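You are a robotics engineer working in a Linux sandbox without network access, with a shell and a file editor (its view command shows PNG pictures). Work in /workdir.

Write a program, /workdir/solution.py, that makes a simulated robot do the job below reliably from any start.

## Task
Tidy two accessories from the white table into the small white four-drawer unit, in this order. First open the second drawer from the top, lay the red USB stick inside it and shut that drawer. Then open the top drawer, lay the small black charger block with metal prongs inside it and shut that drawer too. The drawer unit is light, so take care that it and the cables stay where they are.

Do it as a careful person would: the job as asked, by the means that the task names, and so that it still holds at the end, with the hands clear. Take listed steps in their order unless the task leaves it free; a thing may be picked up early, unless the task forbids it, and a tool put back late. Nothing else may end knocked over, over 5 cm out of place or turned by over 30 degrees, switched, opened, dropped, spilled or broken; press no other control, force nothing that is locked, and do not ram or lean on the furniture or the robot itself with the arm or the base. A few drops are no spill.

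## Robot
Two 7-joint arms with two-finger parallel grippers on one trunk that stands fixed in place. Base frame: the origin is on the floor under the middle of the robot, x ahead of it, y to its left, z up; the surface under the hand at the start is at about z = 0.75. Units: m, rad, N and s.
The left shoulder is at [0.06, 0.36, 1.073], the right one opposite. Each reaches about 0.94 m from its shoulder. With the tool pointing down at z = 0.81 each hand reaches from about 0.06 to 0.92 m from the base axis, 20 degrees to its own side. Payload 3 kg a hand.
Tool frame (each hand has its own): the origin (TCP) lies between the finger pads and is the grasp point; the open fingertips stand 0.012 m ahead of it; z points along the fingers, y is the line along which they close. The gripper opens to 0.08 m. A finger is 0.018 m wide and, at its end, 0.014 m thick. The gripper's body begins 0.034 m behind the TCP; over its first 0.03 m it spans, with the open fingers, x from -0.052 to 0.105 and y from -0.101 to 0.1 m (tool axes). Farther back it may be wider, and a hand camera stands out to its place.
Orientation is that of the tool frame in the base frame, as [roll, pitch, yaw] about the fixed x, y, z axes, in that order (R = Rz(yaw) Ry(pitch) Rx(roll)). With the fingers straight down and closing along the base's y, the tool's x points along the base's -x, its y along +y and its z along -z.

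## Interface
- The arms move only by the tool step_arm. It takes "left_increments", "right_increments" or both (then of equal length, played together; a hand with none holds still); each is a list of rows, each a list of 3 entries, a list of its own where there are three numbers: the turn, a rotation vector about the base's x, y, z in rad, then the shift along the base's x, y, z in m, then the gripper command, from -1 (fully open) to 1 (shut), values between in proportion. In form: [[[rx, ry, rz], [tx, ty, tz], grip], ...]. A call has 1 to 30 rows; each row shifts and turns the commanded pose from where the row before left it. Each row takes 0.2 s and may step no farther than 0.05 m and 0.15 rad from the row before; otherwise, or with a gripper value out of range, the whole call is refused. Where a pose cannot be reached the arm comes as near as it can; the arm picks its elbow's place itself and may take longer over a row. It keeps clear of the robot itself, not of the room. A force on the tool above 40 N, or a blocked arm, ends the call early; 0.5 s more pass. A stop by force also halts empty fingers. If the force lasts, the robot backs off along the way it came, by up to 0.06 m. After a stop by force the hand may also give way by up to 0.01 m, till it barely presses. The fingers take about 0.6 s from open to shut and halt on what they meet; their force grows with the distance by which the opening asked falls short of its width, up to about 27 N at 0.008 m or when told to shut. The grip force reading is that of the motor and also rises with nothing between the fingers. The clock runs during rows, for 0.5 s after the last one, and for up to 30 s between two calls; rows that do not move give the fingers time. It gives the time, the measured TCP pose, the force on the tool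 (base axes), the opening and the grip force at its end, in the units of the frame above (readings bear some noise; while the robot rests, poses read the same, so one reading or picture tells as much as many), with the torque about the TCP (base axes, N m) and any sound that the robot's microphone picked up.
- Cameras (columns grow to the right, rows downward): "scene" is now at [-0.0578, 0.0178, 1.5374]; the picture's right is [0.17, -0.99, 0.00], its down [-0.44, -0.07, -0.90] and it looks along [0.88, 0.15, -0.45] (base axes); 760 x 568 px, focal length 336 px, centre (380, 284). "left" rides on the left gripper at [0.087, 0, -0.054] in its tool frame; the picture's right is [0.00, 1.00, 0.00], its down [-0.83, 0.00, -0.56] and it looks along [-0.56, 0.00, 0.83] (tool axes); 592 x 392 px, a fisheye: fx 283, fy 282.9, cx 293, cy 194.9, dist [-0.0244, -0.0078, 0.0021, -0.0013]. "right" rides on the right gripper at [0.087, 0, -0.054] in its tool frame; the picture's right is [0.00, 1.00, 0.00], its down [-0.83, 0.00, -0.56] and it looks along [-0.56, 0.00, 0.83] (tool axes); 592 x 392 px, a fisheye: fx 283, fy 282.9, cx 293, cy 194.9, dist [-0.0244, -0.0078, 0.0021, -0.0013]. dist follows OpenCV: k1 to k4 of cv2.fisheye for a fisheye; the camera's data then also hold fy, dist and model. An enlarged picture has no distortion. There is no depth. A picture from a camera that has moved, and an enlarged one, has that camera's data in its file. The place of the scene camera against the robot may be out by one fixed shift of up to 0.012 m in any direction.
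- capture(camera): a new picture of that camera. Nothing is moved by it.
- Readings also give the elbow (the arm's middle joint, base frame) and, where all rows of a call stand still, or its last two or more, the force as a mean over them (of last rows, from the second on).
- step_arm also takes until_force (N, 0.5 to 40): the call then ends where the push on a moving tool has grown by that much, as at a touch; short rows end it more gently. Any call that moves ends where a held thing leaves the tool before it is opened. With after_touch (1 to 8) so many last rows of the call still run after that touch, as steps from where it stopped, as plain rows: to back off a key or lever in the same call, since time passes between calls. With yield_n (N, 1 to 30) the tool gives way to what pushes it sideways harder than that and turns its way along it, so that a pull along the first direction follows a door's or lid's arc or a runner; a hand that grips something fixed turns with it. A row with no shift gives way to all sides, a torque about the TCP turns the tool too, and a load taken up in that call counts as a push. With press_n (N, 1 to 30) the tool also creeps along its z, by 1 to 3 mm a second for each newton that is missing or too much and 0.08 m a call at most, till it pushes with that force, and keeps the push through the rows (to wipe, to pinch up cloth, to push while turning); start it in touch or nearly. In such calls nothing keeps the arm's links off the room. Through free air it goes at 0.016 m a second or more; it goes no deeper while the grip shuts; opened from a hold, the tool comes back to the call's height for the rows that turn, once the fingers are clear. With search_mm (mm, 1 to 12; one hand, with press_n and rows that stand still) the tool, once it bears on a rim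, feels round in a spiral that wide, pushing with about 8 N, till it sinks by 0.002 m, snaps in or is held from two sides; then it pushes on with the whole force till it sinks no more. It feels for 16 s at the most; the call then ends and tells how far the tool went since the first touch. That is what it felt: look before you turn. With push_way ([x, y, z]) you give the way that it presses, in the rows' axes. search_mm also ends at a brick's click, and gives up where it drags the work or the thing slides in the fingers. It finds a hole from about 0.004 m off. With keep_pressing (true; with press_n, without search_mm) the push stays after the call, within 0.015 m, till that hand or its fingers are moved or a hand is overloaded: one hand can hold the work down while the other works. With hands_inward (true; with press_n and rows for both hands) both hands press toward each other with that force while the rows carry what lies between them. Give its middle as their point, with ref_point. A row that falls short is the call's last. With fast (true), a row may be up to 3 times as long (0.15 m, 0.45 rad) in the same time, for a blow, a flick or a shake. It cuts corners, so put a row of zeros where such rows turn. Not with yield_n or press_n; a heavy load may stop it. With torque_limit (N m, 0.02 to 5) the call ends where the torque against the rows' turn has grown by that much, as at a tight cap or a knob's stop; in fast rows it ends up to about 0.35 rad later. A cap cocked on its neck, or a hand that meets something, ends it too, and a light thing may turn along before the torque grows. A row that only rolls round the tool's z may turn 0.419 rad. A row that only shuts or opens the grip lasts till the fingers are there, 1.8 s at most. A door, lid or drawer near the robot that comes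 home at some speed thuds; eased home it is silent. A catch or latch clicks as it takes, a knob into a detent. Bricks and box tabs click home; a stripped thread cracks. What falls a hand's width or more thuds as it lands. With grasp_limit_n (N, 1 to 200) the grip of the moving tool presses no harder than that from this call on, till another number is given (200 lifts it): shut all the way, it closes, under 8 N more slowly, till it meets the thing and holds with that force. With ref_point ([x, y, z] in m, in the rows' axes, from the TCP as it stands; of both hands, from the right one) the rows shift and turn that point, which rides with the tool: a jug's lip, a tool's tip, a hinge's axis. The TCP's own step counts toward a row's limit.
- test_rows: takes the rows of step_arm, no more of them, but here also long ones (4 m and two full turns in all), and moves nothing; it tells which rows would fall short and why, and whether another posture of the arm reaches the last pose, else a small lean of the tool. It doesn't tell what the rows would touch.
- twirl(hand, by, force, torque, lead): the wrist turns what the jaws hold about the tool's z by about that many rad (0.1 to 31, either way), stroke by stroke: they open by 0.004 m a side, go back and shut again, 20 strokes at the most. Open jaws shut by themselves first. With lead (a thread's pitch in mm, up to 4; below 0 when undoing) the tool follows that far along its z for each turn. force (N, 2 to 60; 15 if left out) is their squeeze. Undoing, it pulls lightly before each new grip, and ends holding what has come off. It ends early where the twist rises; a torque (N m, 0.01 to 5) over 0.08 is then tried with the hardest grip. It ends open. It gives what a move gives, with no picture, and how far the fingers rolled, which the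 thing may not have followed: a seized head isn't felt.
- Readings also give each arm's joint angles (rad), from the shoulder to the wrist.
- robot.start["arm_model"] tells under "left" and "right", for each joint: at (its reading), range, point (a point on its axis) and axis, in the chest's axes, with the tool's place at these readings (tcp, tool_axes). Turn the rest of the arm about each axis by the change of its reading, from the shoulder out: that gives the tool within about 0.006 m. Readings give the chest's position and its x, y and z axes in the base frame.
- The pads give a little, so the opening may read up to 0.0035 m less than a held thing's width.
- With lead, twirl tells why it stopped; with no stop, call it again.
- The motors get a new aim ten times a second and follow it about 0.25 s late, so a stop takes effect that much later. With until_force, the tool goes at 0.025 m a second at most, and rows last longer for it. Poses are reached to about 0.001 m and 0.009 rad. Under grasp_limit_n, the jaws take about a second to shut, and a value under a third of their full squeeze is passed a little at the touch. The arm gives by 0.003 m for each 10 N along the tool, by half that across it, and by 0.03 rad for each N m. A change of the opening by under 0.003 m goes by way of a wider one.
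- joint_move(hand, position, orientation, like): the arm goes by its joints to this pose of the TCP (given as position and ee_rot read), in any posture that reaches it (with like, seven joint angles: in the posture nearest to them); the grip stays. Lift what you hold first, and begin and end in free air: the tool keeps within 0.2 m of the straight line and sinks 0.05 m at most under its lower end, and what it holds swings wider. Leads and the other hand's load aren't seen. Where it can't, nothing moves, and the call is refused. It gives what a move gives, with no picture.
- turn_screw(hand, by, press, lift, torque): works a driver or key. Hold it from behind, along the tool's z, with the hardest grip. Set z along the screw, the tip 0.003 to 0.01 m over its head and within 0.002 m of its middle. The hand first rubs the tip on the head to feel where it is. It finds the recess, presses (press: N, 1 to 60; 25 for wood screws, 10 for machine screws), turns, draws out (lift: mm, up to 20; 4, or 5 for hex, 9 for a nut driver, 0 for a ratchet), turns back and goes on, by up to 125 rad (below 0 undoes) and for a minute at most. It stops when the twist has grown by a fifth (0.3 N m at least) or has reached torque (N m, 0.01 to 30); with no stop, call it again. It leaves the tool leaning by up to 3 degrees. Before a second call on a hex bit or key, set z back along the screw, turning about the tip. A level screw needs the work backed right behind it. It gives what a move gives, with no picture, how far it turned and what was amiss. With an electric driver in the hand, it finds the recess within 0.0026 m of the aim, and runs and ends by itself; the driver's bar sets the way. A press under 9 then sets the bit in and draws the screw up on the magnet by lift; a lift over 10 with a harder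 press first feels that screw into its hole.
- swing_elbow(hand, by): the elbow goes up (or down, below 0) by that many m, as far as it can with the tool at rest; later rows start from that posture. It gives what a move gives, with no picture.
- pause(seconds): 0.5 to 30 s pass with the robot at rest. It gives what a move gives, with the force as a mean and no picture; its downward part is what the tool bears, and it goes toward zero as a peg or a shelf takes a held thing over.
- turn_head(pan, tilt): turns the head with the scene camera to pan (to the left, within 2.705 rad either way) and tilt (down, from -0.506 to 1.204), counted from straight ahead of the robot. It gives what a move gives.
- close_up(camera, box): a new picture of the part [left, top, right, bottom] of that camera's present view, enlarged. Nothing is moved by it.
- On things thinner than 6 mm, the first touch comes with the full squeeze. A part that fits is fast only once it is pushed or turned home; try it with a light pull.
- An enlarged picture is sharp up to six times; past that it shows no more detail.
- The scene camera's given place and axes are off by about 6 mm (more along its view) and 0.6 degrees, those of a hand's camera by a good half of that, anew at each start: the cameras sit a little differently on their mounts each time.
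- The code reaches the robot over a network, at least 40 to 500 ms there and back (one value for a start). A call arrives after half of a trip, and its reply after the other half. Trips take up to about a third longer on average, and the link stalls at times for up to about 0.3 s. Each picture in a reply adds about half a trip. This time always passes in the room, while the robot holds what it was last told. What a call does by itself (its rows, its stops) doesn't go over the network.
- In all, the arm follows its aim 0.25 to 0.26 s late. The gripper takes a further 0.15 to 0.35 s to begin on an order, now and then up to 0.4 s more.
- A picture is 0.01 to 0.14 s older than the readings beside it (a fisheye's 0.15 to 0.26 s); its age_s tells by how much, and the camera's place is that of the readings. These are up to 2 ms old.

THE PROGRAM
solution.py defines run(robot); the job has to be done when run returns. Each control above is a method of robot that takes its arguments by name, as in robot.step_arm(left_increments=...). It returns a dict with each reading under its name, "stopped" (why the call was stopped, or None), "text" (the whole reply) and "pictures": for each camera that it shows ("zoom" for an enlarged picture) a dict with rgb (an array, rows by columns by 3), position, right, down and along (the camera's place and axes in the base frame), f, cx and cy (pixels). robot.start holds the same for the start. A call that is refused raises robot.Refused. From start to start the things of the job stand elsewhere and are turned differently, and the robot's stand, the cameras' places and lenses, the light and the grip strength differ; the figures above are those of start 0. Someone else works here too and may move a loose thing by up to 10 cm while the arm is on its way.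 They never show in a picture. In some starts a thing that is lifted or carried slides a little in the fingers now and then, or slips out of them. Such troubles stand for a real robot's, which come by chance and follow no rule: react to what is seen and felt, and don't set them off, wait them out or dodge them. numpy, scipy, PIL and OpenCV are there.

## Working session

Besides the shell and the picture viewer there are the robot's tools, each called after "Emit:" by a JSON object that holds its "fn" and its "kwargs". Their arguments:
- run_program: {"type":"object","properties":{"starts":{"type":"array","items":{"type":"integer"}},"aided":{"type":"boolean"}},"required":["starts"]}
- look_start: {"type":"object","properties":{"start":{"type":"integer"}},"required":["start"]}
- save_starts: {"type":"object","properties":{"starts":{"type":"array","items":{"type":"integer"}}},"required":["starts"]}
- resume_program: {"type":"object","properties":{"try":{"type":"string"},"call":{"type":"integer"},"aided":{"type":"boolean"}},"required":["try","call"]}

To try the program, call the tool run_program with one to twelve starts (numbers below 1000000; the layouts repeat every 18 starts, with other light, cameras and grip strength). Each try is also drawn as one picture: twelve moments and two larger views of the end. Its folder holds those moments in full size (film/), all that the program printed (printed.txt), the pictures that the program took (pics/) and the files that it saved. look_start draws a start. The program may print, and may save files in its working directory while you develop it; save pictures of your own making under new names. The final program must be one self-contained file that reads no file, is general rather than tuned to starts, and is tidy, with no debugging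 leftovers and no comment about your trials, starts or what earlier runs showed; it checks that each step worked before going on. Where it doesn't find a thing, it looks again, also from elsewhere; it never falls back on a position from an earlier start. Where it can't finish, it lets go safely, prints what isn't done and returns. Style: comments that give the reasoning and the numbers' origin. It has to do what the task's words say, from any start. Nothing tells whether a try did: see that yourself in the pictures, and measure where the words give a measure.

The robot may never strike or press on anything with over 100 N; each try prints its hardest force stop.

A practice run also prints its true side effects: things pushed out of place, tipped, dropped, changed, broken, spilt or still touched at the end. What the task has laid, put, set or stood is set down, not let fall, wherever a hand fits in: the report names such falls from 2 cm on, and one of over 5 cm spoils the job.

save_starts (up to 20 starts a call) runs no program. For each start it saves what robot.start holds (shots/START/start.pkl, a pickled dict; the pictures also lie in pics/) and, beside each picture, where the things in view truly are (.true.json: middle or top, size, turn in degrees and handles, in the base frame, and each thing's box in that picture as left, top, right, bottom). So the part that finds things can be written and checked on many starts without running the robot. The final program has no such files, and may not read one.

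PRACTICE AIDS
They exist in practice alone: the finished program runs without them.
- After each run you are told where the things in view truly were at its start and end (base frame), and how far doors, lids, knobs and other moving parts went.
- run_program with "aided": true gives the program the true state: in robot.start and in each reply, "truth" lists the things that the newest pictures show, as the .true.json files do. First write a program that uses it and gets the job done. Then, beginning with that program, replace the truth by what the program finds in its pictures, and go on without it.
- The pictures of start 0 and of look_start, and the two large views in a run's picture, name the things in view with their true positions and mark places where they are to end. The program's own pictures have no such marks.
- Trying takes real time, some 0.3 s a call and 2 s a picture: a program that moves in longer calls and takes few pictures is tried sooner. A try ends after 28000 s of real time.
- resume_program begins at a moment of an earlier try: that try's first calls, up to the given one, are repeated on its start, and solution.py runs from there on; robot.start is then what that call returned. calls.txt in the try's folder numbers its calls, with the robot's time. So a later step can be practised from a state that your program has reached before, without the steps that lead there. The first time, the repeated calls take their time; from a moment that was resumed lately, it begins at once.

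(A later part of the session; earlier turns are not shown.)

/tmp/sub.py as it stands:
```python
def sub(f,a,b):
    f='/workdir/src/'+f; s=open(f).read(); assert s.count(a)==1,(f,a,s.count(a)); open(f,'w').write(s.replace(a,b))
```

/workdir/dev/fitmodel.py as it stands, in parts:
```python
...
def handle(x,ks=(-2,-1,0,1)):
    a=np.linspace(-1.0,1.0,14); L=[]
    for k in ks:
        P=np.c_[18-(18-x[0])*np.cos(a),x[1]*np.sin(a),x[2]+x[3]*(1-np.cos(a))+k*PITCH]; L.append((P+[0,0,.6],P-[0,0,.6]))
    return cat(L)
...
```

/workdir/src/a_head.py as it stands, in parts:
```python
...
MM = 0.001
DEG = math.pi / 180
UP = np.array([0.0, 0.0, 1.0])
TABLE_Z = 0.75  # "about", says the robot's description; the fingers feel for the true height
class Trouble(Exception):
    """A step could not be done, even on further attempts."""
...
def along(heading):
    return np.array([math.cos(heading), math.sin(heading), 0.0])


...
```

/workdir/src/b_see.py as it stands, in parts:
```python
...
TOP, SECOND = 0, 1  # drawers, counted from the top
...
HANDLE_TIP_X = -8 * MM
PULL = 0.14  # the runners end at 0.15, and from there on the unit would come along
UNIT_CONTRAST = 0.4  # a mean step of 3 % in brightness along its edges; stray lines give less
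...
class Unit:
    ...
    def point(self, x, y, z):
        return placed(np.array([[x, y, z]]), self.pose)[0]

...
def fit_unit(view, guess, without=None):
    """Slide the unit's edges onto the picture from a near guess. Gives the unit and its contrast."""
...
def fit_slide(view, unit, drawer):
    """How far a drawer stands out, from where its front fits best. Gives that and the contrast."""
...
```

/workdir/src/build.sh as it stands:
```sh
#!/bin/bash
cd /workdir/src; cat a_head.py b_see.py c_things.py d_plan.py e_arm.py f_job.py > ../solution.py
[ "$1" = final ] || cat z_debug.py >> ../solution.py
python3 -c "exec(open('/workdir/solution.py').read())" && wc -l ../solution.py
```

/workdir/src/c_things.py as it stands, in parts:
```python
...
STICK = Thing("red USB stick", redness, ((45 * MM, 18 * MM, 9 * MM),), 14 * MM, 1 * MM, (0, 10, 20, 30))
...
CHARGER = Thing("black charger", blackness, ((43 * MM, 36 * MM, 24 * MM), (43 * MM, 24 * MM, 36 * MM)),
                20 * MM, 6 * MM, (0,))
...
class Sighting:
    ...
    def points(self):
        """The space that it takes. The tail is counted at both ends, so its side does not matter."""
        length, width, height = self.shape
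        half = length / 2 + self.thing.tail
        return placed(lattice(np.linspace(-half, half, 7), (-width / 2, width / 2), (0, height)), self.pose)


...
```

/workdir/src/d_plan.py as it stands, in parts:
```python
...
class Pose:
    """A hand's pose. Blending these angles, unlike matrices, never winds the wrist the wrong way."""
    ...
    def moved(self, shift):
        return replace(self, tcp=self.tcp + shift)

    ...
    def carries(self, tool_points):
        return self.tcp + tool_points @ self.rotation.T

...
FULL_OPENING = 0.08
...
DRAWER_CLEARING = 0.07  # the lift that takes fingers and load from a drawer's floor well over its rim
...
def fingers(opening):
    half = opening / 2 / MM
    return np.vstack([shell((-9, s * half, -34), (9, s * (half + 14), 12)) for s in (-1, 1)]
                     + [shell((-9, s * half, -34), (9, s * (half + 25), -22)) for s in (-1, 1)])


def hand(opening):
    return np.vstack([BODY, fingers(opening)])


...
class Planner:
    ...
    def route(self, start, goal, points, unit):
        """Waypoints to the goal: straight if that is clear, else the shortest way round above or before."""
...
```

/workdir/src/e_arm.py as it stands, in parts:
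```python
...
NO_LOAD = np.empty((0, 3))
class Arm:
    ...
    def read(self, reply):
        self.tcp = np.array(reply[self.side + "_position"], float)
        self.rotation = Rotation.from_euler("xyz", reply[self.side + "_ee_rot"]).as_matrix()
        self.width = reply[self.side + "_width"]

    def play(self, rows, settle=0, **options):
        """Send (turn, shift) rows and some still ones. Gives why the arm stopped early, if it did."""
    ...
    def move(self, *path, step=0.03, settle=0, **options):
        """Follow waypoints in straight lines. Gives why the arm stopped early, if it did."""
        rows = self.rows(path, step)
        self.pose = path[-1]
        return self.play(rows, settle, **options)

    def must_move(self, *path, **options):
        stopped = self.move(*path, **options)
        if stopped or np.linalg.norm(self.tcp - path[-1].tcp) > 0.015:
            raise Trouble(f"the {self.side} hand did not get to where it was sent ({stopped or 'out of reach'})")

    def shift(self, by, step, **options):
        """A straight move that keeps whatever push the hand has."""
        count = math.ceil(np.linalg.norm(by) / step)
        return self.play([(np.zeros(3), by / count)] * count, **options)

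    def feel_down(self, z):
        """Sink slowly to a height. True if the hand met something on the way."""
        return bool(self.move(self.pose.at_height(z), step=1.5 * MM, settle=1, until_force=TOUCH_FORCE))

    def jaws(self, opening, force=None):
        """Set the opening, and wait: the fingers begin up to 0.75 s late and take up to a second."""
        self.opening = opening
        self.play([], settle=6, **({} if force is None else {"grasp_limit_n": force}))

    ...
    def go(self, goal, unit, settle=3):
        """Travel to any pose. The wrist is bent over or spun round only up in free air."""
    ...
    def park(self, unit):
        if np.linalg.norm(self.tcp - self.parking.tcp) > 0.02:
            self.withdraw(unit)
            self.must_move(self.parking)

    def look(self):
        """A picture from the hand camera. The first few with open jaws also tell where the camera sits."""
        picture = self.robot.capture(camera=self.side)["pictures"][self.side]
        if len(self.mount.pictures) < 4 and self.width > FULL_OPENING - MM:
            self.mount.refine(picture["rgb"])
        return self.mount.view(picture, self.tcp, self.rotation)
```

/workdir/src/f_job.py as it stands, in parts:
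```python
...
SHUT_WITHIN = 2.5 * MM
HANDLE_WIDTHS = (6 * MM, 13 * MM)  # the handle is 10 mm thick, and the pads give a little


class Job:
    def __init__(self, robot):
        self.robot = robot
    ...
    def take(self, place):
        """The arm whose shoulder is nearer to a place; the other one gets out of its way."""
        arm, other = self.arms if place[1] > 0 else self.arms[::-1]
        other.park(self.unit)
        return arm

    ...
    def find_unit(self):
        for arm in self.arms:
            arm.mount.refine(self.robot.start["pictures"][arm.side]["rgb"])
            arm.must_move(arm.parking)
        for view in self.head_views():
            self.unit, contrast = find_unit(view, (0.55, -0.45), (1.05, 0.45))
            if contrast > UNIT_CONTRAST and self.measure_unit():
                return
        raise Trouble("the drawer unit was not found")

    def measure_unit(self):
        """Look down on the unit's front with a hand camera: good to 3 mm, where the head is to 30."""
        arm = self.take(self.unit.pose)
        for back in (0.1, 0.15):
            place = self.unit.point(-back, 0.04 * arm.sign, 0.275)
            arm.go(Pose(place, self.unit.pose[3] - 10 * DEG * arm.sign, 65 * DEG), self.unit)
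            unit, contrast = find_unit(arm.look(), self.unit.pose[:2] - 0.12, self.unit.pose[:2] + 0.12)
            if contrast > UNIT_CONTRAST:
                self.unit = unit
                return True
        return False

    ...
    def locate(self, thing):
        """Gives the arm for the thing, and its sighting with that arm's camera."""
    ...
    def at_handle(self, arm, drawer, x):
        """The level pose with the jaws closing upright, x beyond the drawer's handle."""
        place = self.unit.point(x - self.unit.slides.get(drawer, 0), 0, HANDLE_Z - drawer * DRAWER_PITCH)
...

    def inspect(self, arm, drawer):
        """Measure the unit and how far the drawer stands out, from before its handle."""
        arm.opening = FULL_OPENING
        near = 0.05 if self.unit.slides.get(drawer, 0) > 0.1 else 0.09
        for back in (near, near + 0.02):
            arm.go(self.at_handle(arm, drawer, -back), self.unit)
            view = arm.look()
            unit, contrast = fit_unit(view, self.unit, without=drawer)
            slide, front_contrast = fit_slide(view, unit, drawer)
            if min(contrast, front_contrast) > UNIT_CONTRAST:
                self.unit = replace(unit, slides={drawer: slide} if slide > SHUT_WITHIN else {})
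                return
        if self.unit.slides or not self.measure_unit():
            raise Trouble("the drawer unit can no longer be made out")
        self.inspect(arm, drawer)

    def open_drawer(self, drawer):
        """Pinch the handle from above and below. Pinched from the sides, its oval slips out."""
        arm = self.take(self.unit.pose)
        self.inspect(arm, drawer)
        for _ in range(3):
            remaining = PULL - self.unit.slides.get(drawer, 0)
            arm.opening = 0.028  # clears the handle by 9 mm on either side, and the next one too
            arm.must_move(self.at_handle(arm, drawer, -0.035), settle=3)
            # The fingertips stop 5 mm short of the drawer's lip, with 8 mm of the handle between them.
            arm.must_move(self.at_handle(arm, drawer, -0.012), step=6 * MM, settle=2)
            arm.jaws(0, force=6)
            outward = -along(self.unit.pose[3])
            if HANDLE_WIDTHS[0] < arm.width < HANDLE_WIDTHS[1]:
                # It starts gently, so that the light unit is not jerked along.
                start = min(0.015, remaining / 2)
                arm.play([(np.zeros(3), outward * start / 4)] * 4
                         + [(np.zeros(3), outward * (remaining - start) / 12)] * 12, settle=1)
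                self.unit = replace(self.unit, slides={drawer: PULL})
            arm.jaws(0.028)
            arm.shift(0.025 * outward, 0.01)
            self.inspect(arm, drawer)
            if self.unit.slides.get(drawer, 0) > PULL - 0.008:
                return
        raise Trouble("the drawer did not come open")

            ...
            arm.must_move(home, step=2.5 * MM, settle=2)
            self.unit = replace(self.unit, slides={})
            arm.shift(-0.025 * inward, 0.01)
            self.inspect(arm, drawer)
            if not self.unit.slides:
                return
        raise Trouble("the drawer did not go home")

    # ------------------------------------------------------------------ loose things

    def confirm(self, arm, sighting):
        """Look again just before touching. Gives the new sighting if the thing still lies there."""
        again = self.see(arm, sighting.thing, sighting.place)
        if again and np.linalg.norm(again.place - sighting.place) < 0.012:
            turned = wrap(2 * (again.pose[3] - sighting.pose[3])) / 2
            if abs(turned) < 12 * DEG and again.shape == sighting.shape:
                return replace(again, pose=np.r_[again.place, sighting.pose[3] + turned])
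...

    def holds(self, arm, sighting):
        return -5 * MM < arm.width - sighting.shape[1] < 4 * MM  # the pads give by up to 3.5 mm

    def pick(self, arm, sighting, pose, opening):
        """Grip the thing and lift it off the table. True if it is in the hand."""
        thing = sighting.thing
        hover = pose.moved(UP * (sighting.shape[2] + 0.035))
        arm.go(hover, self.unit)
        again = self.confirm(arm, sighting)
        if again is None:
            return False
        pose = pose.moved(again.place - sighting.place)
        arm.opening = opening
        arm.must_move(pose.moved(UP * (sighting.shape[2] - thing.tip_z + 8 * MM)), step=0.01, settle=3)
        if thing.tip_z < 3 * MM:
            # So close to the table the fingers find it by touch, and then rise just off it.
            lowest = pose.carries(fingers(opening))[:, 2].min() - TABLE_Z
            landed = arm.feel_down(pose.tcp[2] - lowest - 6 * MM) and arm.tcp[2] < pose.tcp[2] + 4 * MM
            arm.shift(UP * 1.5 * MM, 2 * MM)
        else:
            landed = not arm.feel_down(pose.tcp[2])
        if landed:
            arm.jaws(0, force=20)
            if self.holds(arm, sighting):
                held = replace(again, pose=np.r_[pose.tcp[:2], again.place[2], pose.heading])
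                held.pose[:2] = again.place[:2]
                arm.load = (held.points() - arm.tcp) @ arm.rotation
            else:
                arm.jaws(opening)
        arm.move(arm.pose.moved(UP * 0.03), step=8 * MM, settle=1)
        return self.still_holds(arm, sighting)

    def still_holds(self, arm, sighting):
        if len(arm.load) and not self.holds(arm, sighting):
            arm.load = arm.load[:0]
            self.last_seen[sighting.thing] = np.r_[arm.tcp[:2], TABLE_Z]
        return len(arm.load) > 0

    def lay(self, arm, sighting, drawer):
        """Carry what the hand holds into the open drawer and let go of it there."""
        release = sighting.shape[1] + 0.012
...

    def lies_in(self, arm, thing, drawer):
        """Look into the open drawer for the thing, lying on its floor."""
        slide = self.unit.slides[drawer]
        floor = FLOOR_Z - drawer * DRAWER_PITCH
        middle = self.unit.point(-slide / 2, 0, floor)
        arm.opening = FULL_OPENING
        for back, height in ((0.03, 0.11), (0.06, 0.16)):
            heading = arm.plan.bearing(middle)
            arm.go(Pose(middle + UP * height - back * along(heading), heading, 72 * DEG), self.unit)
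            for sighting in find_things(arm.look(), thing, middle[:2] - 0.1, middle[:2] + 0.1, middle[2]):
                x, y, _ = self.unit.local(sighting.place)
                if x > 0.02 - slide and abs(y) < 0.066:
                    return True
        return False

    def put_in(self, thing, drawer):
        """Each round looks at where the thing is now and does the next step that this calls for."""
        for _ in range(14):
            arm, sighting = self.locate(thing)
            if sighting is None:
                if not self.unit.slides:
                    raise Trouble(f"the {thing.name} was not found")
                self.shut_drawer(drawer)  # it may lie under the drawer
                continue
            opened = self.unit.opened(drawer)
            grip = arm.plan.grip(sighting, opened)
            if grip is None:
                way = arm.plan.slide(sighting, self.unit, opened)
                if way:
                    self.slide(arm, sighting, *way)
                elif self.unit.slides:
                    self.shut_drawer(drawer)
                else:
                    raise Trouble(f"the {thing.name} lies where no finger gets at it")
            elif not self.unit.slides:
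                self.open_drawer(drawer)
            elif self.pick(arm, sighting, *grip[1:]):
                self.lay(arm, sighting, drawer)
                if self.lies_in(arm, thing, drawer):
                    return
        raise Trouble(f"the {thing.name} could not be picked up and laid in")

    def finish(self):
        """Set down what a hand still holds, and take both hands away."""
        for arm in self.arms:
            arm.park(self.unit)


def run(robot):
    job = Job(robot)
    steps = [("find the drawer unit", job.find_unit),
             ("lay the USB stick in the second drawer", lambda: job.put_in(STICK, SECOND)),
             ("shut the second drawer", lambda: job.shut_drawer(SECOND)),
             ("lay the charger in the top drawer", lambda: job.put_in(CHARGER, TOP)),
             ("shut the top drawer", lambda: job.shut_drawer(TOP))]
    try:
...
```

View /workdir/runs/011_start12/film.png

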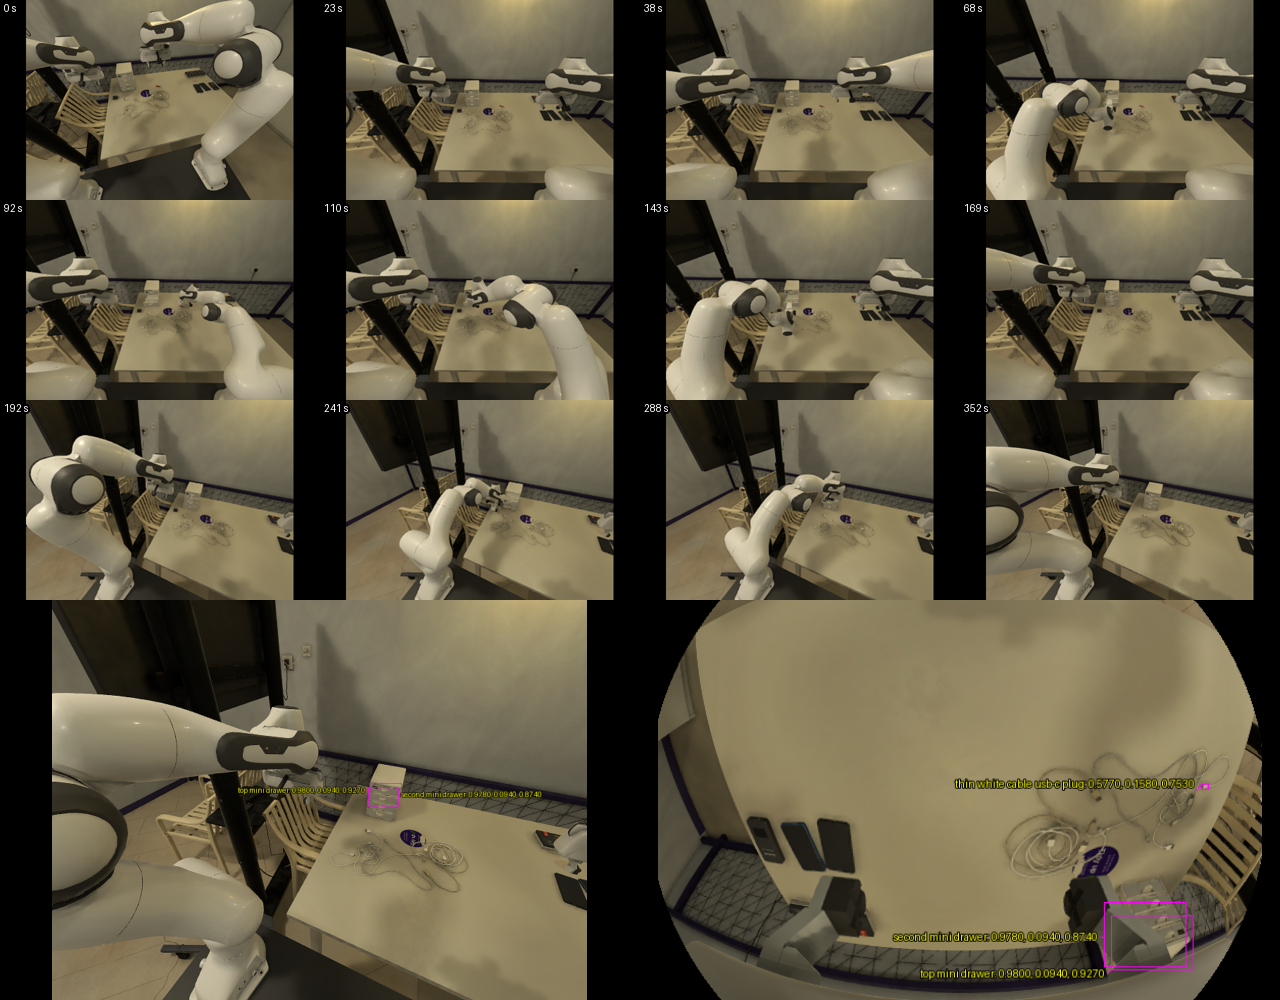

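```bash
cd /workdir/src; python3 - <<'EOF'
exec(open('/tmp/sub.py').read())
F='f_job.py'
sub(F, '''HANDLE_WIDTHS = (6 * MM, 13 * MM)  # the handle is 10 mm thick, and the pads give a little
''', '''HANDLE_WIDTHS = (6 * MM, 13 * MM)  # the handle is 10 mm thick, and the pads give a little
HANDLE_OPENING = 0.028  # clears the handle by 9 mm on either side, and the next one too
PAD_END = 10.3 * MM  # the rubber ends this far ahead of the TCP; it is what pushes
GRIP_FORCE = 20  # N; ample for things of a few grams, and harmless to their plastic
''')
sub(F, "find_unit(view, (0.55, -0.45), (1.05, 0.45))", "find_unit(view, (0.55, -0.45), (1.05, 0.45), {})")
sub(F, '''            place = self.unit.point(-back, 0.04 * arm.sign, 0.275)
            arm.go(Pose(place, self.unit.pose[3] - 10 * DEG * arm.sign, 65 * DEG), self.unit)
            unit, contrast = find_unit(arm.look(), self.unit.pose[:2] - 0.12, self.unit.pose[:2] + 0.12)
''', '''            place = self.unit.point(-back - max(self.unit.slides.values(), default=0), 0.04 * arm.sign, 0.275)
            arm.go(Pose(place, self.unit.pose[3] - 10 * DEG * arm.sign, 65 * DEG), self.unit)
            near = self.unit.pose[:2]
            unit, contrast = find_unit(arm.look(), near - 0.12, near + 0.12, self.unit.slides)
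''')
s = open(F).read()
i = s.index('    def inspect(self, arm, drawer):'); j = s.index('    # ------------------------------------------------------------------ loose things')
s = s[:i] + '''    def inspect(self, arm, drawer):
        """Measure the unit and how far the drawer stands out, from before its handle. Gives the latter."""
        near = 0.05 if self.unit.slides.get(drawer, 0) > 0.1 else 0.09
        for attempt, back in enumerate((near, near + 0.02, near)):
            if attempt == 2 and not self.measure_unit():  # it is not where it was: search for it from above
                break
            arm.opening = FULL_OPENING
            arm.go(self.at_handle(arm, drawer, -back), self.unit)
            view = arm.look()
            unit, contrast = fit_unit(view, self.unit, without=drawer)
            slide, front_contrast = fit_slide(view, unit, drawer)
            if min(contrast, front_contrast) > UNIT_CONTRAST:
                self.unit = replace(unit, slides={drawer: slide} if slide > SHUT_WITHIN else {})
                return slide
        raise Trouble("the drawer unit can no longer be made out")

    def open_drawer(self, drawer):
        """Pinch the handle from above and below. Pinched from the sides, its oval slips out."""
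        arm = self.take(self.unit.pose)
        slide = self.inspect(arm, drawer)
        for _ in range(3):
            arm.jaws(HANDLE_OPENING)
            arm.must_move(self.at_handle(arm, drawer, -0.035), settle=1)
            # The fingertips stop 5 mm short of the drawer's lip, with 8 mm of the handle between them.
            arm.must_move(self.at_handle(arm, drawer, -0.012), step=6 * MM, settle=2)
            arm.jaws(0, force=6)  # a hard pinch would lever the light unit about
            outward = -along(self.unit.pose[3])
            if HANDLE_WIDTHS[0] < arm.width < HANDLE_WIDTHS[1]:
                # It starts gently, so that the unit is not jerked along.
                start = min(0.015, (PULL - slide) / 2)
                arm.play([(np.zeros(3), outward * start / 4)] * 4
                         + [(np.zeros(3), outward * (PULL - slide - start) / 12)] * 12, settle=1)
                self.unit = replace(self.unit, slides={drawer: PULL})
            arm.jaws(HANDLE_OPENING, force=GRIP_FORCE)
            arm.shift(0.025 * outward, 0.01)
            slide = self.inspect(arm, drawer)
            if slide > PULL - 0.008:
                return
        raise Trouble("the drawer did not come open")

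    def shut_drawer(self, drawer):
        """Ease it home with the shut fingertips on the handle, unless it is seen to be shut."""
        arm = self.take(self.unit.pose)
        touching = HANDLE_TIP_X - PAD_END
        for attempt in range(1, 5):
            slide = self.inspect(arm, drawer)
            if slide <= SHUT_WITHIN:
                return
            inward = along(self.unit.pose[3])
            # A little past home takes up the error of measurement, and moves the unit by no more.
            home = self.at_handle(arm, drawer, touching + slide + attempt * 1.5 * MM)
            arm.jaws(0)  # before they get there, or they would catch the handle
            arm.must_move(self.at_handle(arm, drawer, touching - 0.012), settle=2)
            if slide > 0.02:
                arm.shift(0.016 * inward, 4 * MM)
                arm.must_move(home.moved(-0.012 * inward), step=0.01, settle=1)
            arm.must_move(home, step=MM, settle=2)  # 5 mm a second, so that it comes home without a knock
            self.unit = replace(self.unit, slides={})
            arm.shift(-0.025 * inward, 0.01)
        raise Trouble("the drawer did not go home")

''' + s[j:]
i = s.index('    def holds(self, arm, sighting):'); j = s.index('    def lies_in(self, arm, thing, drawer):')
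s = s[:i] + '''    def holds(self, arm, sighting):
        """Whether the jaws have the thing. If it has slipped out, it is next looked for below them."""
        if -5 * MM < arm.width - sighting.shape[1] < 4 * MM:  # the pads give by up to 3.5 mm
            return True
        arm.load = NO_LOAD
        self.last_seen[sighting.thing] = np.r_[arm.tcp[:2], TABLE_Z]
        return False

    def carry(self, arm, sighting, path, step):
        """Move with the thing, feeling after each stretch whether it is still in the jaws."""
        for pose in path:
            stopped = arm.move(pose, step=step, settle=2 if pose is path[-1] else 0)
            if not self.holds(arm, sighting):
                return False
            if stopped:
                raise Trouble(f"the {arm.side} hand was stopped while carrying ({stopped})")
        return True

    def pick(self, arm, sighting, pose, opening):
        """Grip the thing and lift it off the table. True if it is in the hand."""
        thing, height = sighting.thing, sighting.shape[2]
        arm.go(pose.moved(UP * (height + 0.035)), self.unit)
        again = self.confirm(arm, sighting)
        if again is None:
            return False
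        pose = pose.moved(again.place - sighting.place)
        arm.jaws(opening)
        arm.must_move(pose.moved(UP * (height - thing.tip_z + 8 * MM)), step=0.01, settle=2)
        if thing.tip_z < 3 * MM:
            # So close to the table the fingers find it by touch, and then rise just off it.
            lowest = pose.carries(fingers(opening))[:, 2].min() - TABLE_Z
            landed = arm.feel_down(pose.tcp[2] - lowest - 6 * MM) and arm.tcp[2] < pose.tcp[2] + 4 * MM
            arm.shift(UP * 1.5 * MM, 2 * MM)
        else:
            landed = not arm.feel_down(pose.tcp[2])
        lifted = arm.pose.moved(UP * 0.03)
        if landed:
            arm.jaws(0, force=GRIP_FORCE)
            if self.holds(arm, sighting):
                squared = replace(again, pose=np.r_[again.place, pose.heading])  # as the jaws have turned it
                arm.load, arm.gripped_at = (squared.points() - arm.tcp) @ arm.rotation, arm.pose
                return self.carry(arm, sighting, [lifted], step=8 * MM)
            arm.jaws(opening)
        arm.must_move(lifted, step=8 * MM)
        return False

    def lay(self, arm, sighting, drawer):
        """Carry what the hand holds into the open drawer. True if it was let go of on the floor there."""
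        release = sighting.shape[1] + 0.012
        pose = arm.plan.lay(arm.load, release, self.unit, drawer)
        if pose is None:
            raise Trouble("the hand does not reach into the drawer")
        above = pose.moved(UP * DRAWER_CLEARING)
        if not self.carry(arm, sighting, arm.route(above, self.unit), step=0.02):
            return False
        laid = self.carry(arm, sighting, [pose.moved(UP * 0.05)], step=0.01)
        if laid:
            arm.feel_down(pose.tcp[2])  # from over the rim on, in case the thing has shifted in the jaws
            laid = self.holds(arm, sighting) and arm.tcp[2] < pose.tcp[2] + 0.012
        if len(arm.load) and not laid:
            arm.must_move(above, step=0.01)
            raise Trouble(f"the {sighting.thing.name} caught on something on its way into the drawer")
        arm.jaws(release)
        arm.load = NO_LOAD
        arm.must_move(above, step=0.01)
        return laid

''' + s[j:]
i = s.index('    def put_in(self, thing, drawer):')
s = s[:i] + '''    def put_in(self, thing, drawer):
        """Each round looks at where the thing is now and does the next step that this calls for."""
        laid = False
        for _ in range(14):
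            arm, sighting = self.locate(thing)
            if sighting is None:
                if not self.unit.slides:
                    raise Trouble(f"the {thing.name} was not found")
                # Let go of in the drawer and nowhere on the table, it can only lie behind a drawer wall.
                if laid or self.lies_in(self.take(self.unit.pose), thing, drawer):
                    return
                self.shut_drawer(drawer)  # it may lie under the drawer
                continue
            opened = self.unit.opened(drawer)
            grip = arm.plan.grip(sighting, opened)
            if grip is None:
                way = arm.plan.slide(sighting, self.unit, opened)
                if way:
                    self.slide(arm, sighting, *way)
                elif self.unit.slides:
                    self.shut_drawer(drawer)
                else:
                    raise Trouble(f"the {thing.name} lies where no finger gets at it")
            elif not self.unit.slides:
                self.open_drawer(drawer)
            elif self.pick(arm, sighting, *grip[1:]):
                laid = self.lay(arm, sighting, drawer)
                if self.lies_in(arm, thing, drawer):
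                    return
        raise Trouble(f"the {thing.name} could not be picked up and laid in")

    # ------------------------------------------------------------------ the whole

    def let_go(self, arm):
        """Set down what the hand holds where it came from, and take the hand away."""
        if len(arm.load):
            arm.go(arm.gripped_at.moved(UP * 0.03), self.unit)
            arm.feel_down(arm.gripped_at.tcp[2] - 3 * MM)
            arm.load = NO_LOAD
        if arm.opening == 0:
            arm.jaws(arm.width + 0.012)
        arm.park(self.unit)

    def clear_hands(self):
        for arm in self.arms if self.unit else ():
            try:
                self.let_go(arm)
            except (Trouble, self.robot.Refused) as trouble:
                print(f"The {arm.side} hand stays where it is: {trouble}.")

    def attempt(self, name, step):
        """Every step begins by looking, so after a mishap it can simply be begun again."""
        for _ in range(3):
            try:
                step()
                return True
            except (Trouble, self.robot.Refused) as trouble:
                print(f"Trying to {name}: {trouble}.")
                self.clear_hands()
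        return False


def run(robot):
    job = Job(robot)
    steps = [("find the drawer unit", job.find_unit),
             ("lay the USB stick in the second drawer", lambda: job.put_in(STICK, SECOND)),
             ("shut the second drawer", lambda: job.shut_drawer(SECOND)),
             ("lay the charger in the top drawer", lambda: job.put_in(CHARGER, TOP)),
             ("shut the top drawer", lambda: job.shut_drawer(TOP)),
             ("see that the second drawer has stayed shut", lambda: job.shut_drawer(SECOND))]
    while steps and job.attempt(*steps[0]):
        steps.pop(0)
    job.clear_hands()
    if steps:
        print(f"Not done: {'; '.join(name for name, _ in steps)}.")
    else:
        print("The USB stick is in the second drawer, the charger in the top one, and both are shut.")
'''
open(F,'w').write(s)
EOF
./build.sh; sed -n 1,60p ../dev/t_plan.py
```

```text
1256 ../solution.py
import pickle,time,sys
exec(''.join(open(f'/workdir/src/{n}.py').read() for n in('a_head','b_see','c_things','d_plan')))
sys.path.insert(0,'/workdir/dev'); from data import sheet
np.set_printoptions(precision=3,suppress=True,linewidth=200)
V=pickle.load(open('/workdir/dev/views2.pkl','rb')); out=[]
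P=lambda p: 'None' if p is None else f"{p.tcp} {np.round(p.angles/DEG)}"
for s,tag,vs,T,t,R in sorted(V,key=lambda v:v[1]):
    if tag in('charger','stick'):
        th=STICK if tag=='stick' else CHARGER; c=np.array(T['usb stick' if th is STICK else 'plug charger']['centre'][:2]); t0=time.time()
        H=T['second mini drawer']['handles'][0]; unit=Unit(np.array([H[0],H[1],.75,0])); d=SECOND if th is STICK else TOP
        f=find_things(View(*vs[0],(t,R)),th,c-.15,c+.15,.75)[0]; pl=Planner(-1 if th is STICK else 1)
        g=pl.grip(f,unit.opened(d)); m=f"{s} {tag} {f.pose[:2]} {f.pose[3]/DEG:.0f}"
        ft=FreeTable(f); im=np.dstack([np.clip(ft.room*4000,0,255)]*3).astype(np.uint8); im[ft.room==0]=(0,0,160)
        if g is None:
            sl=pl.slide(f,unit,unit.opened(d)); m+=f" slide {P(sl[0])}"
            sh=sl[1].carries(pl.pusher)-sl[0].carries(pl.pusher); f=replace(f,pose=f.pose+(*sh,0)); g=pl.grip(f,unit.opened(d)); m+=f" by {sh[:2]}"
            q=((f.place[:2]-ft.corner)*1000).astype(int); cv2.line(im,(220,220),(int(q[1]),int(q[0])),(255,0,0),3)
        out.append(im[::-1,::-1])
        load=(replace(f,pose=np.r_[f.place,g[1].heading]).points()-g[1].tcp)@g[1].rotation
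        l=pl.lay(load,f.shape[1]+.012,unit.opened(d),d)
        m+=f" grip {np.round(g[1].angles[:2]/DEG)} lay "+('None' if l is None else f"{unit.local(l.tcp)} {np.round(l.angles[:2]/DEG)} fall {(l.carries(load.mean(0))[2]-f.shape[2]/2-.75-FLOOR_Z+d*DRAWER_PITCH)*1000:.0f}")
        print(m,f'{time.time()-t0:.1f}s')
sheet(out,8,0.5)
```

Emit:
{"fn": "run_program", "kwargs": {"starts": [0,4,6,14,9,11], "aided": true}}

```text
start 0: the program ran to its end; ended at 373 s after 142 calls; force stops 0; side effects: none; picture: runs/012_start0/film.png
truly, at the start (base frame, m): second mini drawer middle [0.982, -0.056, 0.874], slid to 0.0 (shut 0.0, open 0.15); usb stick middle [0.901, -0.208, 0.754], turned 137.0 degrees; top mini drawer middle [0.982, -0.056, 0.927], slid to 0.0 (shut 0.0, open 0.15); plug charger middle [0.8, 0.07, 0.762], turned -90.0 degrees; thin white cable usb-c plug middle [0.577, 0.008, 0.753], turned 4.0 degrees; grey cable middle [0.589, -0.171, 0.753]; grey cable usb-a plug middle [0.616, -0.029, 0.754], turned -88.0 degrees; beige cable usb-a plug middle [0.603, -0.312, 0.754], turned 132.0 degrees; thin white cable middle [0.61, -0.043, 0.752]; ivory cable middle [0.652, -0.202, 0.752]; beige cable usb-c plug middle [0.677, -0.297, 0.753], turned -104.0 degrees; ivory cable usb-c plug middle [0.681, -0.051, 0.753], turned 27.0 degrees; thick white cable usb-c plug middle [0.697, -0.27, 0.753], turned -42.0 degrees
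truly, at the end (base frame, m): second mini drawer middle [0.982, -0.057, 0.874], slid to 0.0 (shut 0.0, open 0.15); top mini drawer middle [0.982, -0.057, 0.927], slid to -0.0 (shut 0.0, open 0.15); plug charger middle [0.973, -0.06, 0.929], turned -20.0 degrees; drawer top [0.977, -0.057, 0.917], turned -91.0 degrees; beige cable usb-a plug middle [0.603, -0.312, 0.754], turned 132.0 degrees
truly, parts that move: second mini drawer slides from 0 (shut) to 150 (open) mm: 0 at the start, 0 to 137.8 on the way, 0 at the end; top mini drawer slides from 0 (shut) to 150 (open) mm: 0 at the start, 0 to 138.2 on the way, -0 at the end; third mini drawer slides from 0 (shut) to 150 (open) mm: 0 at the start, 0 to 0 on the way, 0 at the end; bottom mini drawer slides from 0 (shut) to 150 (open) mm: 0 at the start, 0 to 0 on the way, 0 at the end
The USB stick is in the second drawer, the charger in the top one, and both are shut.

start 4: the program ran to its end; ended at 359 s after 143 calls; force stops 0; side effects: none; picture: runs/012_start4/film.png
truly, at the start (base frame, m): second mini drawer middle [0.932, 0.043, 0.874], slid to 0.0 (shut 0.0, open 0.15); usb stick middle [0.95, -0.271, 0.754], turned 63.0 degrees; top mini drawer middle [0.932, 0.043, 0.927], slid to 0.0 (shut 0.0, open 0.15); plug charger middle [0.75, 0.17, 0.762], turned -90.0 degrees; thin white cable usb-c plug middle [0.527, 0.108, 0.753], turned 4.0 degrees; beige cable usb-c plug middle [0.627, -0.197, 0.753], turned -104.0 degrees; thick white cable usb-c plug middle [0.647, -0.17, 0.753], turned -42.0 degrees; grey cable usb-a plug middle [0.566, 0.071, 0.754], turned -89.0 degrees; beige cable usb-a plug middle [0.553, -0.212, 0.754], turned 132.0 degrees; ivory cable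 usb-a plug middle [0.689, -0.202, 0.754], turned -106.0 degrees; beige cable middle [0.644, -0.284, 0.753]; thick white cable usb-a plug middle [0.669, -0.281, 0.754], turned -88.0 degrees; thin white cable middle [0.56, 0.057, 0.752]; thick white cable middle [0.704, -0.266, 0.754]; ivory cable middle [0.601, -0.103, 0.752]; ivory cable usb-c plug middle [0.631, 0.049, 0.753], turned 27.0 degrees
truly, at the end (base frame, m): second mini drawer middle [0.93, 0.044, 0.874], slid to 0.0006 (shut 0.0, open 0.15); usb stick middle [0.902, 0.034, 0.869], turned 28.0 degrees; top mini drawer middle [0.931, 0.044, 0.927], slid to -0.0 (shut 0.0, open 0.15); plug charger middle [0.916, 0.033, 0.929], turned -23.0 degrees; beige cable usb-a plug middle [0.553, -0.212, 0.754], turned 132.0 degrees; beige cable middle [0.644, -0.284, 0.753]
truly, parts that move: second mini drawer slides from 0 (shut) to 150 (open) mm: 0 at the start, 0 to 137.4 on the way, 0.6 at the end; top mini drawer slides from 0 (shut) to 150 (open) mm: 0 at the start, 0 to 139.2 on the way, -0 at the end; third mini drawer slides from 0 (shut) to 150 (open) mm: 0 at the start, 0 to 0 on the way, 0 at the end; bottom mini drawer slides from 0 (shut) to 150 (open) mm: 0 at the start, 0 to 0.1 on the way, 0.1 at the end
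The USB stick is in the second drawer, the charger in the top one, and both are shut.

start 6: the program ran to its end; ended at 352 s after 143 calls; force stops 0; side effects: none; picture: runs/012_start6/film.png
truly, at the start (base frame, m): second mini drawer middle [0.982, -0.007, 0.874], slid to 0.0 (shut 0.0, open 0.15); usb stick middle [0.959, -0.293, 0.754], turned 135.0 degrees; top mini drawer middle [0.982, -0.007, 0.927], slid to 0.0 (shut 0.0, open 0.15); plug charger middle [0.8, 0.12, 0.762], turned -90.0 degrees; beige cable usb-a plug middle [0.603, -0.262, 0.754], turned 132.0 degrees; beige cable usb-c plug middle [0.677, -0.247, 0.753], turned -104.0 degrees; beige cable middle [0.694, -0.334, 0.753]; thick white cable usb-c plug middle [0.697, -0.22, 0.753], turned -42.0 degrees; thick white cable usb-a plug middle [0.719, -0.331, 0.754], turned -88.0 degrees; ivory cable usb-a plug middle [0.739, -0.252, 0.754], turned -106.0 degrees; ivory cable middle [0.651, -0.153, 0.752]; thick white cable middle [0.754, -0.316, 0.754]; grey cable middle [0.589, -0.121, 0.753]; thin white cable usb-c plug middle [0.577, 0.058, 0.753], turned 4.0 degrees; grey cable usb-c plug middle [0.727, -0.071, 0.753], turned 131.0 degrees
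truly, at the end (base frame, m): second mini drawer middle [0.982, -0.006, 0.874], slid to 0.0 (shut 0.0, open 0.15); usb stick middle [0.938, -0.022, 0.869], turned -155.0 degrees; drawer top [0.978, -0.006, 0.865], turned -91.0 degrees; top mini drawer middle [0.982, -0.006, 0.927], slid to -0.0 (shut 0.0, open 0.15); plug charger middle [0.963, -0.007, 0.929], turned -31.0 degrees; drawer top [0.978, -0.006, 0.917], turned -91.0 degrees; beige cable usb-a plug middle [0.603, -0.262, 0.754], turned 132.0 degrees
truly, parts that move: second mini drawer slides from 0 (shut) to 150 (open) mm: 0 at the start, 0 to 139.2 on the way, 0 at the end; top mini drawer slides from 0 (shut) to 150 (open) mm: 0 at the start, 0 to 138.9 on the way, -0 at the end; third mini drawer slides from 0 (shut) to 150 (open) mm: 0 at the start, 0 to 0 on the way, 0 at the end; bottom mini drawer slides from 0 (shut) to 150 (open) mm: 0 at the start, 0 to 0.1 on the way, 0 at the end
The USB stick is in the second drawer, the charger in the top one, and both are shut.

start 14: the program ran to its end; ended at 368 s after 142 calls; force stops 0; side effects: none; picture: runs/012_start14/film.png
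truly, at the start (base frame, m): second mini drawer middle [0.932, 0.144, 0.874], slid to 0.0 (shut 0.0, open 0.15); usb stick middle [0.95, -0.213, 0.754], turned 118.0 degrees; top mini drawer middle [0.932, 0.144, 0.927], slid to 0.0 (shut 0.0, open 0.15); plug charger middle [0.75, 0.27, 0.762], turned -90.0 degrees; beige cable middle [0.644, -0.184, 0.753]; thick white cable usb-a plug middle [0.669, -0.181, 0.754], turned -88.0 degrees; thick white cable middle [0.704, -0.166, 0.754]; beige cable usb-c plug middle [0.627, -0.097, 0.753], turned -104.0 degrees; ivory cable usb-a plug middle [0.689, -0.102, 0.754], turned -106.0 degrees; beige cable usb-a plug middle [0.553, -0.112, 0.754], turned 132.0 degrees; thick white cable usb-c plug middle [0.647, -0.07, 0.753], turned -42.0 degrees; thin white cable usb-c plug middle [0.527, 0.208, 0.753], turned 4.0 degrees; grey cable usb-a plug middle [0.566, 0.171, 0.754], turned -88.0 degrees; ivory cable middle [0.602, -0.002, 0.752]; thin white cable middle [0.56, 0.157, 0.752]; ivory cable usb-c plug middle [0.631, 0.149, 0.753], turned 27.0 degrees
truly, at the end (base frame, m): second mini drawer middle [0.93, 0.143, 0.874], slid to 0.0 (shut 0.0, open 0.15); top mini drawer middle [0.93, 0.143, 0.927], slid to -0.0 (shut 0.0, open 0.15); plug charger middle [0.918, 0.133, 0.929], turned -17.0 degrees; thin white cable usb-c plug middle [0.527, 0.208, 0.753], turned 4.0 degrees; grey cable usb-a plug middle [0.566, 0.171, 0.754], turned -88.0 degrees; thin white cable middle [0.56, 0.157, 0.752]
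truly, parts that move: second mini drawer slides from 0 (shut) to 150 (open) mm: 0 at the start, 0 to 138.9 on the way, 0 at the end; top mini drawer slides from 0 (shut) to 150 (open) mm: 0 at the start, 0 to 138.3 on the way, -0 at the end; third mini drawer slides from 0 (shut) to 150 (open) mm: 0 at the start, 0 to 0 on the way, 0 at the end; bottom mini drawer slides from 0 (shut) to 150 (open) mm: 0 at the start, 0 to 0.2 on the way, 0.2 at the end; station power switch turns from -12 (shut) to 12 (open) degrees: -12 at the start, -12 to -12 on the way, -12 at the end
The USB stick is in the second drawer, the charger in the top one, and both are shut.

start 9: the program ran to its end; ended at 377 s after 157 calls; force stops 0; side effects: none; picture: runs/012_start9/film.png
truly, at the start (base frame, m): second mini drawer middle [0.982, -0.007, 0.874], slid to 0.0 (shut 0.0, open 0.15); usb stick middle [0.91, -0.168, 0.754], turned -131.0 degrees; top mini drawer middle [0.982, -0.007, 0.927], slid to 0.0 (shut 0.0, open 0.15); plug charger middle [0.8, 0.12, 0.762], turned -90.0 degrees; thin white cable usb-c plug middle [0.577, 0.058, 0.753], turned 4.0 degrees; beige cable usb-a plug middle [0.603, -0.262, 0.754], turned 132.0 degrees; beige cable usb-c plug middle [0.677, -0.247, 0.753], turned -104.0 degrees; ivory cable middle [0.651, -0.153, 0.752]; thick white cable usb-c plug middle [0.697, -0.22, 0.753], turned -42.0 degrees; grey cable usb-a plug middle [0.616, 0.021, 0.754], turned -89.0 degrees; grey cable middle [0.589, -0.121, 0.753]; ivory cable usb-a plug middle [0.739, -0.252, 0.754], turned -106.0 degrees; thin white cable middle [0.61, 0.007, 0.752]; beige cable middle [0.694, -0.334, 0.753]; thick white cable usb-a plug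 middle [0.719, -0.331, 0.754], turned -88.0 degrees; ivory cable usb-c plug middle [0.681, -0.001, 0.753], turned 27.0 degrees
truly, at the end (base frame, m): second mini drawer middle [0.979, -0.007, 0.874], slid to 0.0 (shut 0.0, open 0.15); usb stick middle [0.943, -0.018, 0.869], turned -166.0 degrees; top mini drawer middle [0.979, -0.007, 0.927], slid to -0.0 (shut 0.0, open 0.15); plug charger middle [0.97, -0.021, 0.929], turned -33.0 degrees; drawer top [0.975, -0.007, 0.917], turned -91.0 degrees; beige cable usb-a plug middle [0.603, -0.262, 0.754], turned 132.0 degrees
truly, parts that move: second mini drawer slides from 0 (shut) to 150 (open) mm: 0 at the start, 0 to 138.2 on the way, 0 at the end; top mini drawer slides from 0 (shut) to 150 (open) mm: 0 at the start, 0 to 138.6 on the way, -0 at the end; third mini drawer slides from 0 (shut) to 150 (open) mm: 0 at the start, 0 to 0 on the way, 0 at the end; bottom mini drawer slides from 0 (shut) to 150 (open) mm: 0 at the start, 0 to 0 on the way, 0 at the end
The USB stick is in the second drawer, the charger in the top one, and both are shut.

start 11: the program ran to its end; ended at 340 s after 142 calls; force stops 0; side effects: none; picture: runs/012_start11/film.png
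truly, at the start (base frame, m): second mini drawer middle [0.982, -0.006, 0.874], slid to 0.0 (shut 0.0, open 0.15); usb stick middle [0.947, -0.217, 0.754], turned -141.0 degrees; top mini drawer middle [0.982, -0.006, 0.927], slid to 0.0 (shut 0.0, open 0.15); plug charger middle [0.8, 0.12, 0.762], turned -90.0 degrees; drawer top [0.978, -0.006, 0.917], turned -90.0 degrees; beige cable usb-a plug middle [0.603, -0.262, 0.754], turned 132.0 degrees; beige cable usb-c plug middle [0.677, -0.247, 0.753], turned -104.0 degrees; thin white cable usb-c plug middle [0.577, 0.058, 0.753], turned 4.0 degrees; beige cable middle [0.694, -0.334, 0.753]; thick white cable usb-c plug middle [0.697, -0.22, 0.753], turned -42.0 degrees; thick white cable usb-a plug middle [0.719, -0.331, 0.754], turned -88.0 degrees; grey cable middle [0.589, -0.121, 0.753]; ivory cable middle [0.652, -0.152, 0.752]; ivory cable usb-a plug middle [0.739, -0.252, 0.754], turned -106.0 degrees; grey cable usb-a plug middle [0.616, 0.021, 0.754], turned -88.0 degrees; thick white cable middle [0.754, -0.316, 0.754]
truly, at the end (base frame, m): second mini drawer middle [0.982, -0.006, 0.874], slid to 0.0 (shut 0.0, open 0.15); usb stick middle [0.945, -0.02, 0.869], turned -155.0 degrees; top mini drawer middle [0.982, -0.006, 0.927], slid to -0.0 (shut 0.0, open 0.15); plug charger middle [0.968, -0.016, 0.929], turned -26.0 degrees; drawer top [0.978, -0.006, 0.917], turned -91.0 degrees; beige cable usb-a plug middle [0.603, -0.262, 0.754], turned 132.0 degrees
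truly, parts that move: second mini drawer slides from 0 (shut) to 150 (open) mm: 0 at the start, 0 to 137 on the way, 0 at the end; top mini drawer slides from 0 (shut) to 150 (open) mm: 0 at the start, 0 to 138.6 on the way, -0 at the end; third mini drawer slides from 0 (shut) to 150 (open) mm: 0 at the start, 0 to 0 on the way, 0 at the end; bottom mini drawer slides from 0 (shut) to 150 (open) mm: 0 at the start, 0 to 0.2 on the way, 0.2 at the end
The USB stick is in the second drawer, the charger in the top one, and both are shut.
```

```bash
cd /workdir; cat > dev/brief.py <<'EOF'
import sys,re,glob
# condensed look at debug logs: steps, oddities, low contrasts
for d in sys.argv[1:]:
    L=open(d+'/debug.txt').read().split('\n'); steps=[];odd=[];cu=[];ct=[];cs=[]
    for l in L:
        if l.startswith('> '): steps.append({'open_drawer':'OPEN','shut_drawer':'SHUT','locate':'loc','lies_in':'in?'}.get(l.split()[1],l.split()[1]))
        if re.search(r'(pick|lay|lies_in) = False|see = None|locate = \(None',l): steps.append('FAIL:'+l.split()[0])
        if re.search('heard|REFUSED|LOW|left the tool|blocked|Traceback|short|backed',l): odd.append(l.strip()[:190])
        m=re.search(r'(fit_unit|find_unit).*,([\d.-]+)\)$',l)
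        if m: cu.append(float(m[2]))
        m=re.search(r'fit_slide = \(([\d.-]+),([\d.-]+)\)',l)
        if m: cs.append(float(m[2]))
        m=re.search(r'see = .* c([\d.]+)',l)
        if m: ct.append(float(m[1]))
    print(d,' '.join(steps),f'| min unit {min(cu,default=0)} front {min(cs,default=0)} thing {min(ct,default=0)} |',L[-2])
    for o in odd: print('     ',o)
EOF
python3 dev/brief.py runs/012_*
```

```text
runs/012_start0 loc slide loc OPEN loc pick lay in? SHUT loc OPEN loc pick lay in? SHUT SHUT | min unit 0.471 front 0.915 thing 0.36 | calls 142 low 0.836 real 586
      [134] r [861.4 -56.  944.5] w0.0 F[-0.6, -0.1, 0.1] [] t356.3  heard: thud
runs/012_start11 loc slide loc OPEN loc pick lay in? SHUT loc OPEN loc pick lay in? SHUT SHUT | min unit 0.473 front 1.035 thing 0.35 | calls 142 low 0.749 real 532
      [20] r [ 937.3 -258.6  784.6] w80.1 F[-0.6, 0.9, -0.6] [] t51.0 LOW 0.755
      [21] r [ 937.2 -256.9  778.7] w80.1 F[-0.1, -0.6, 0.6] ['until_force'] t53.0 LOW 0.749 stopped in row 7 (right hand): the force on the tool changed by as much as was asked; the commanded
      [22] r [ 936.7 -257.   778.3] w80.1 F[0.6, 0.0, 4.9] ['press_n'] t54.0 LOW 0.749
      [75] r [862.4  -5.6 891.2] w0.1 F[-0.1, -0.1, 0.9] [] t184.5  heard: thud
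      [134] r [861.2  -4.8 943.3] w0.0 F[0.0, 0.1, 0.2] [] t325.9  heard: thud
runs/012_start14 loc slide loc OPEN loc pick lay in? SHUT loc OPEN loc pick lay in? SHUT SHUT | min unit 0.642 front 1.27 thing 0.51 | calls 142 low 0.767 real 569
      [20] r [ 937.1 -261.9  785.2] w80.0 F[-0.1, 1.1, -0.1] [] t59.0 LOW 0.775
      [21] r [ 937.4 -261.4  778.3] w80.0 F[-0.1, -0.2, 0.5] ['until_force'] t61.3 LOW 0.768 stopped in row 7 (right hand): the force on the tool changed by as much as was asked; the commanded
      [22] r [ 938.  -260.9  778.1] w79.9 F[0.3, -0.2, 3.1] ['press_n'] t62.5 LOW 0.767
      [78] l [811.  143.8 892.9] w0.7 F[-0.1, -0.4, 0.3] [] t216.0  heard: thud
runs/012_start4 loc slide loc OPEN loc pick lay in? SHUT loc OPEN loc pick lay in? SHUT SHUT | min unit 0.669 front 1.184 thing 0.52 | calls 143 low 0.809 real 547
      [135] l [810.1  42.5 943.6] w0.2 F[0.2, 0.3, 0.5] [] t342.2  heard: thud
runs/012_start6 loc slide loc OPEN loc pick lay in? SHUT loc OPEN loc pick lay in? SHUT SHUT | min unit 0.46 front 1.081 thing 0.53 | calls 143 low 0.747 real 556
      [21] r [ 943.6 -339.1  784.1] w80.1 F[0.0, -0.5, 0.2] [] t54.6 LOW 0.754
      [22] r [ 943.8 -339.8  778.5] w80.1 F[0.4, -0.9, 0.4] ['until_force'] t56.5 LOW 0.748 stopped in row 6 (right hand): the force on the tool changed by as much as was asked; the commanded
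      [23] r [ 944.6 -338.6  777.7] w80.0 F[-1.0, 0.1, 4.3] ['press_n'] t57.5 LOW 0.747
      [76] r [861.1  -6.5 890.5] w0.0 F[-0.3, 0.6, -0.7] [] t191.2  heard: thud
      [135] r [861.6  -5.9 943.8] w0.1 F[-0.9, 0.3, -0.6] [] t337.5  heard: thud
runs/012_start9 loc slide loc slide loc OPEN loc pick lay in? SHUT loc OPEN loc pick lay in? SHUT SHUT | min unit 0.503 front 1.192 thing 0.41 | calls 157 low 0.746 real 595
      [35] r [ 939.3 -264.6  783.7] w79.9 F[-0.3, 0.0, -0.2] [] t99.9 LOW 0.752
      [36] r [ 940.  -264.6  778.2] w79.9 F[0.9, -0.7, 0.3] ['until_force'] t102.0 LOW 0.746 stopped in row 8 (right hand): the force on the tool changed by as much as was asked; the commanded
      [37] r [ 939.5 -263.5  778.2] w79.8 F[-0.7, -1.3, 4.2] ['press_n'] t103.0 LOW 0.747
      [90] r [860.7  -5.9 891.6] w0.0 F[-0.9, 0.5, -0.4] [] t228.9  heard: thud
      [149] r [858.8  -5.7 942.9] w0.3 F[0.0, -0.2, 0.2] [] t363.9  heard: thud
```

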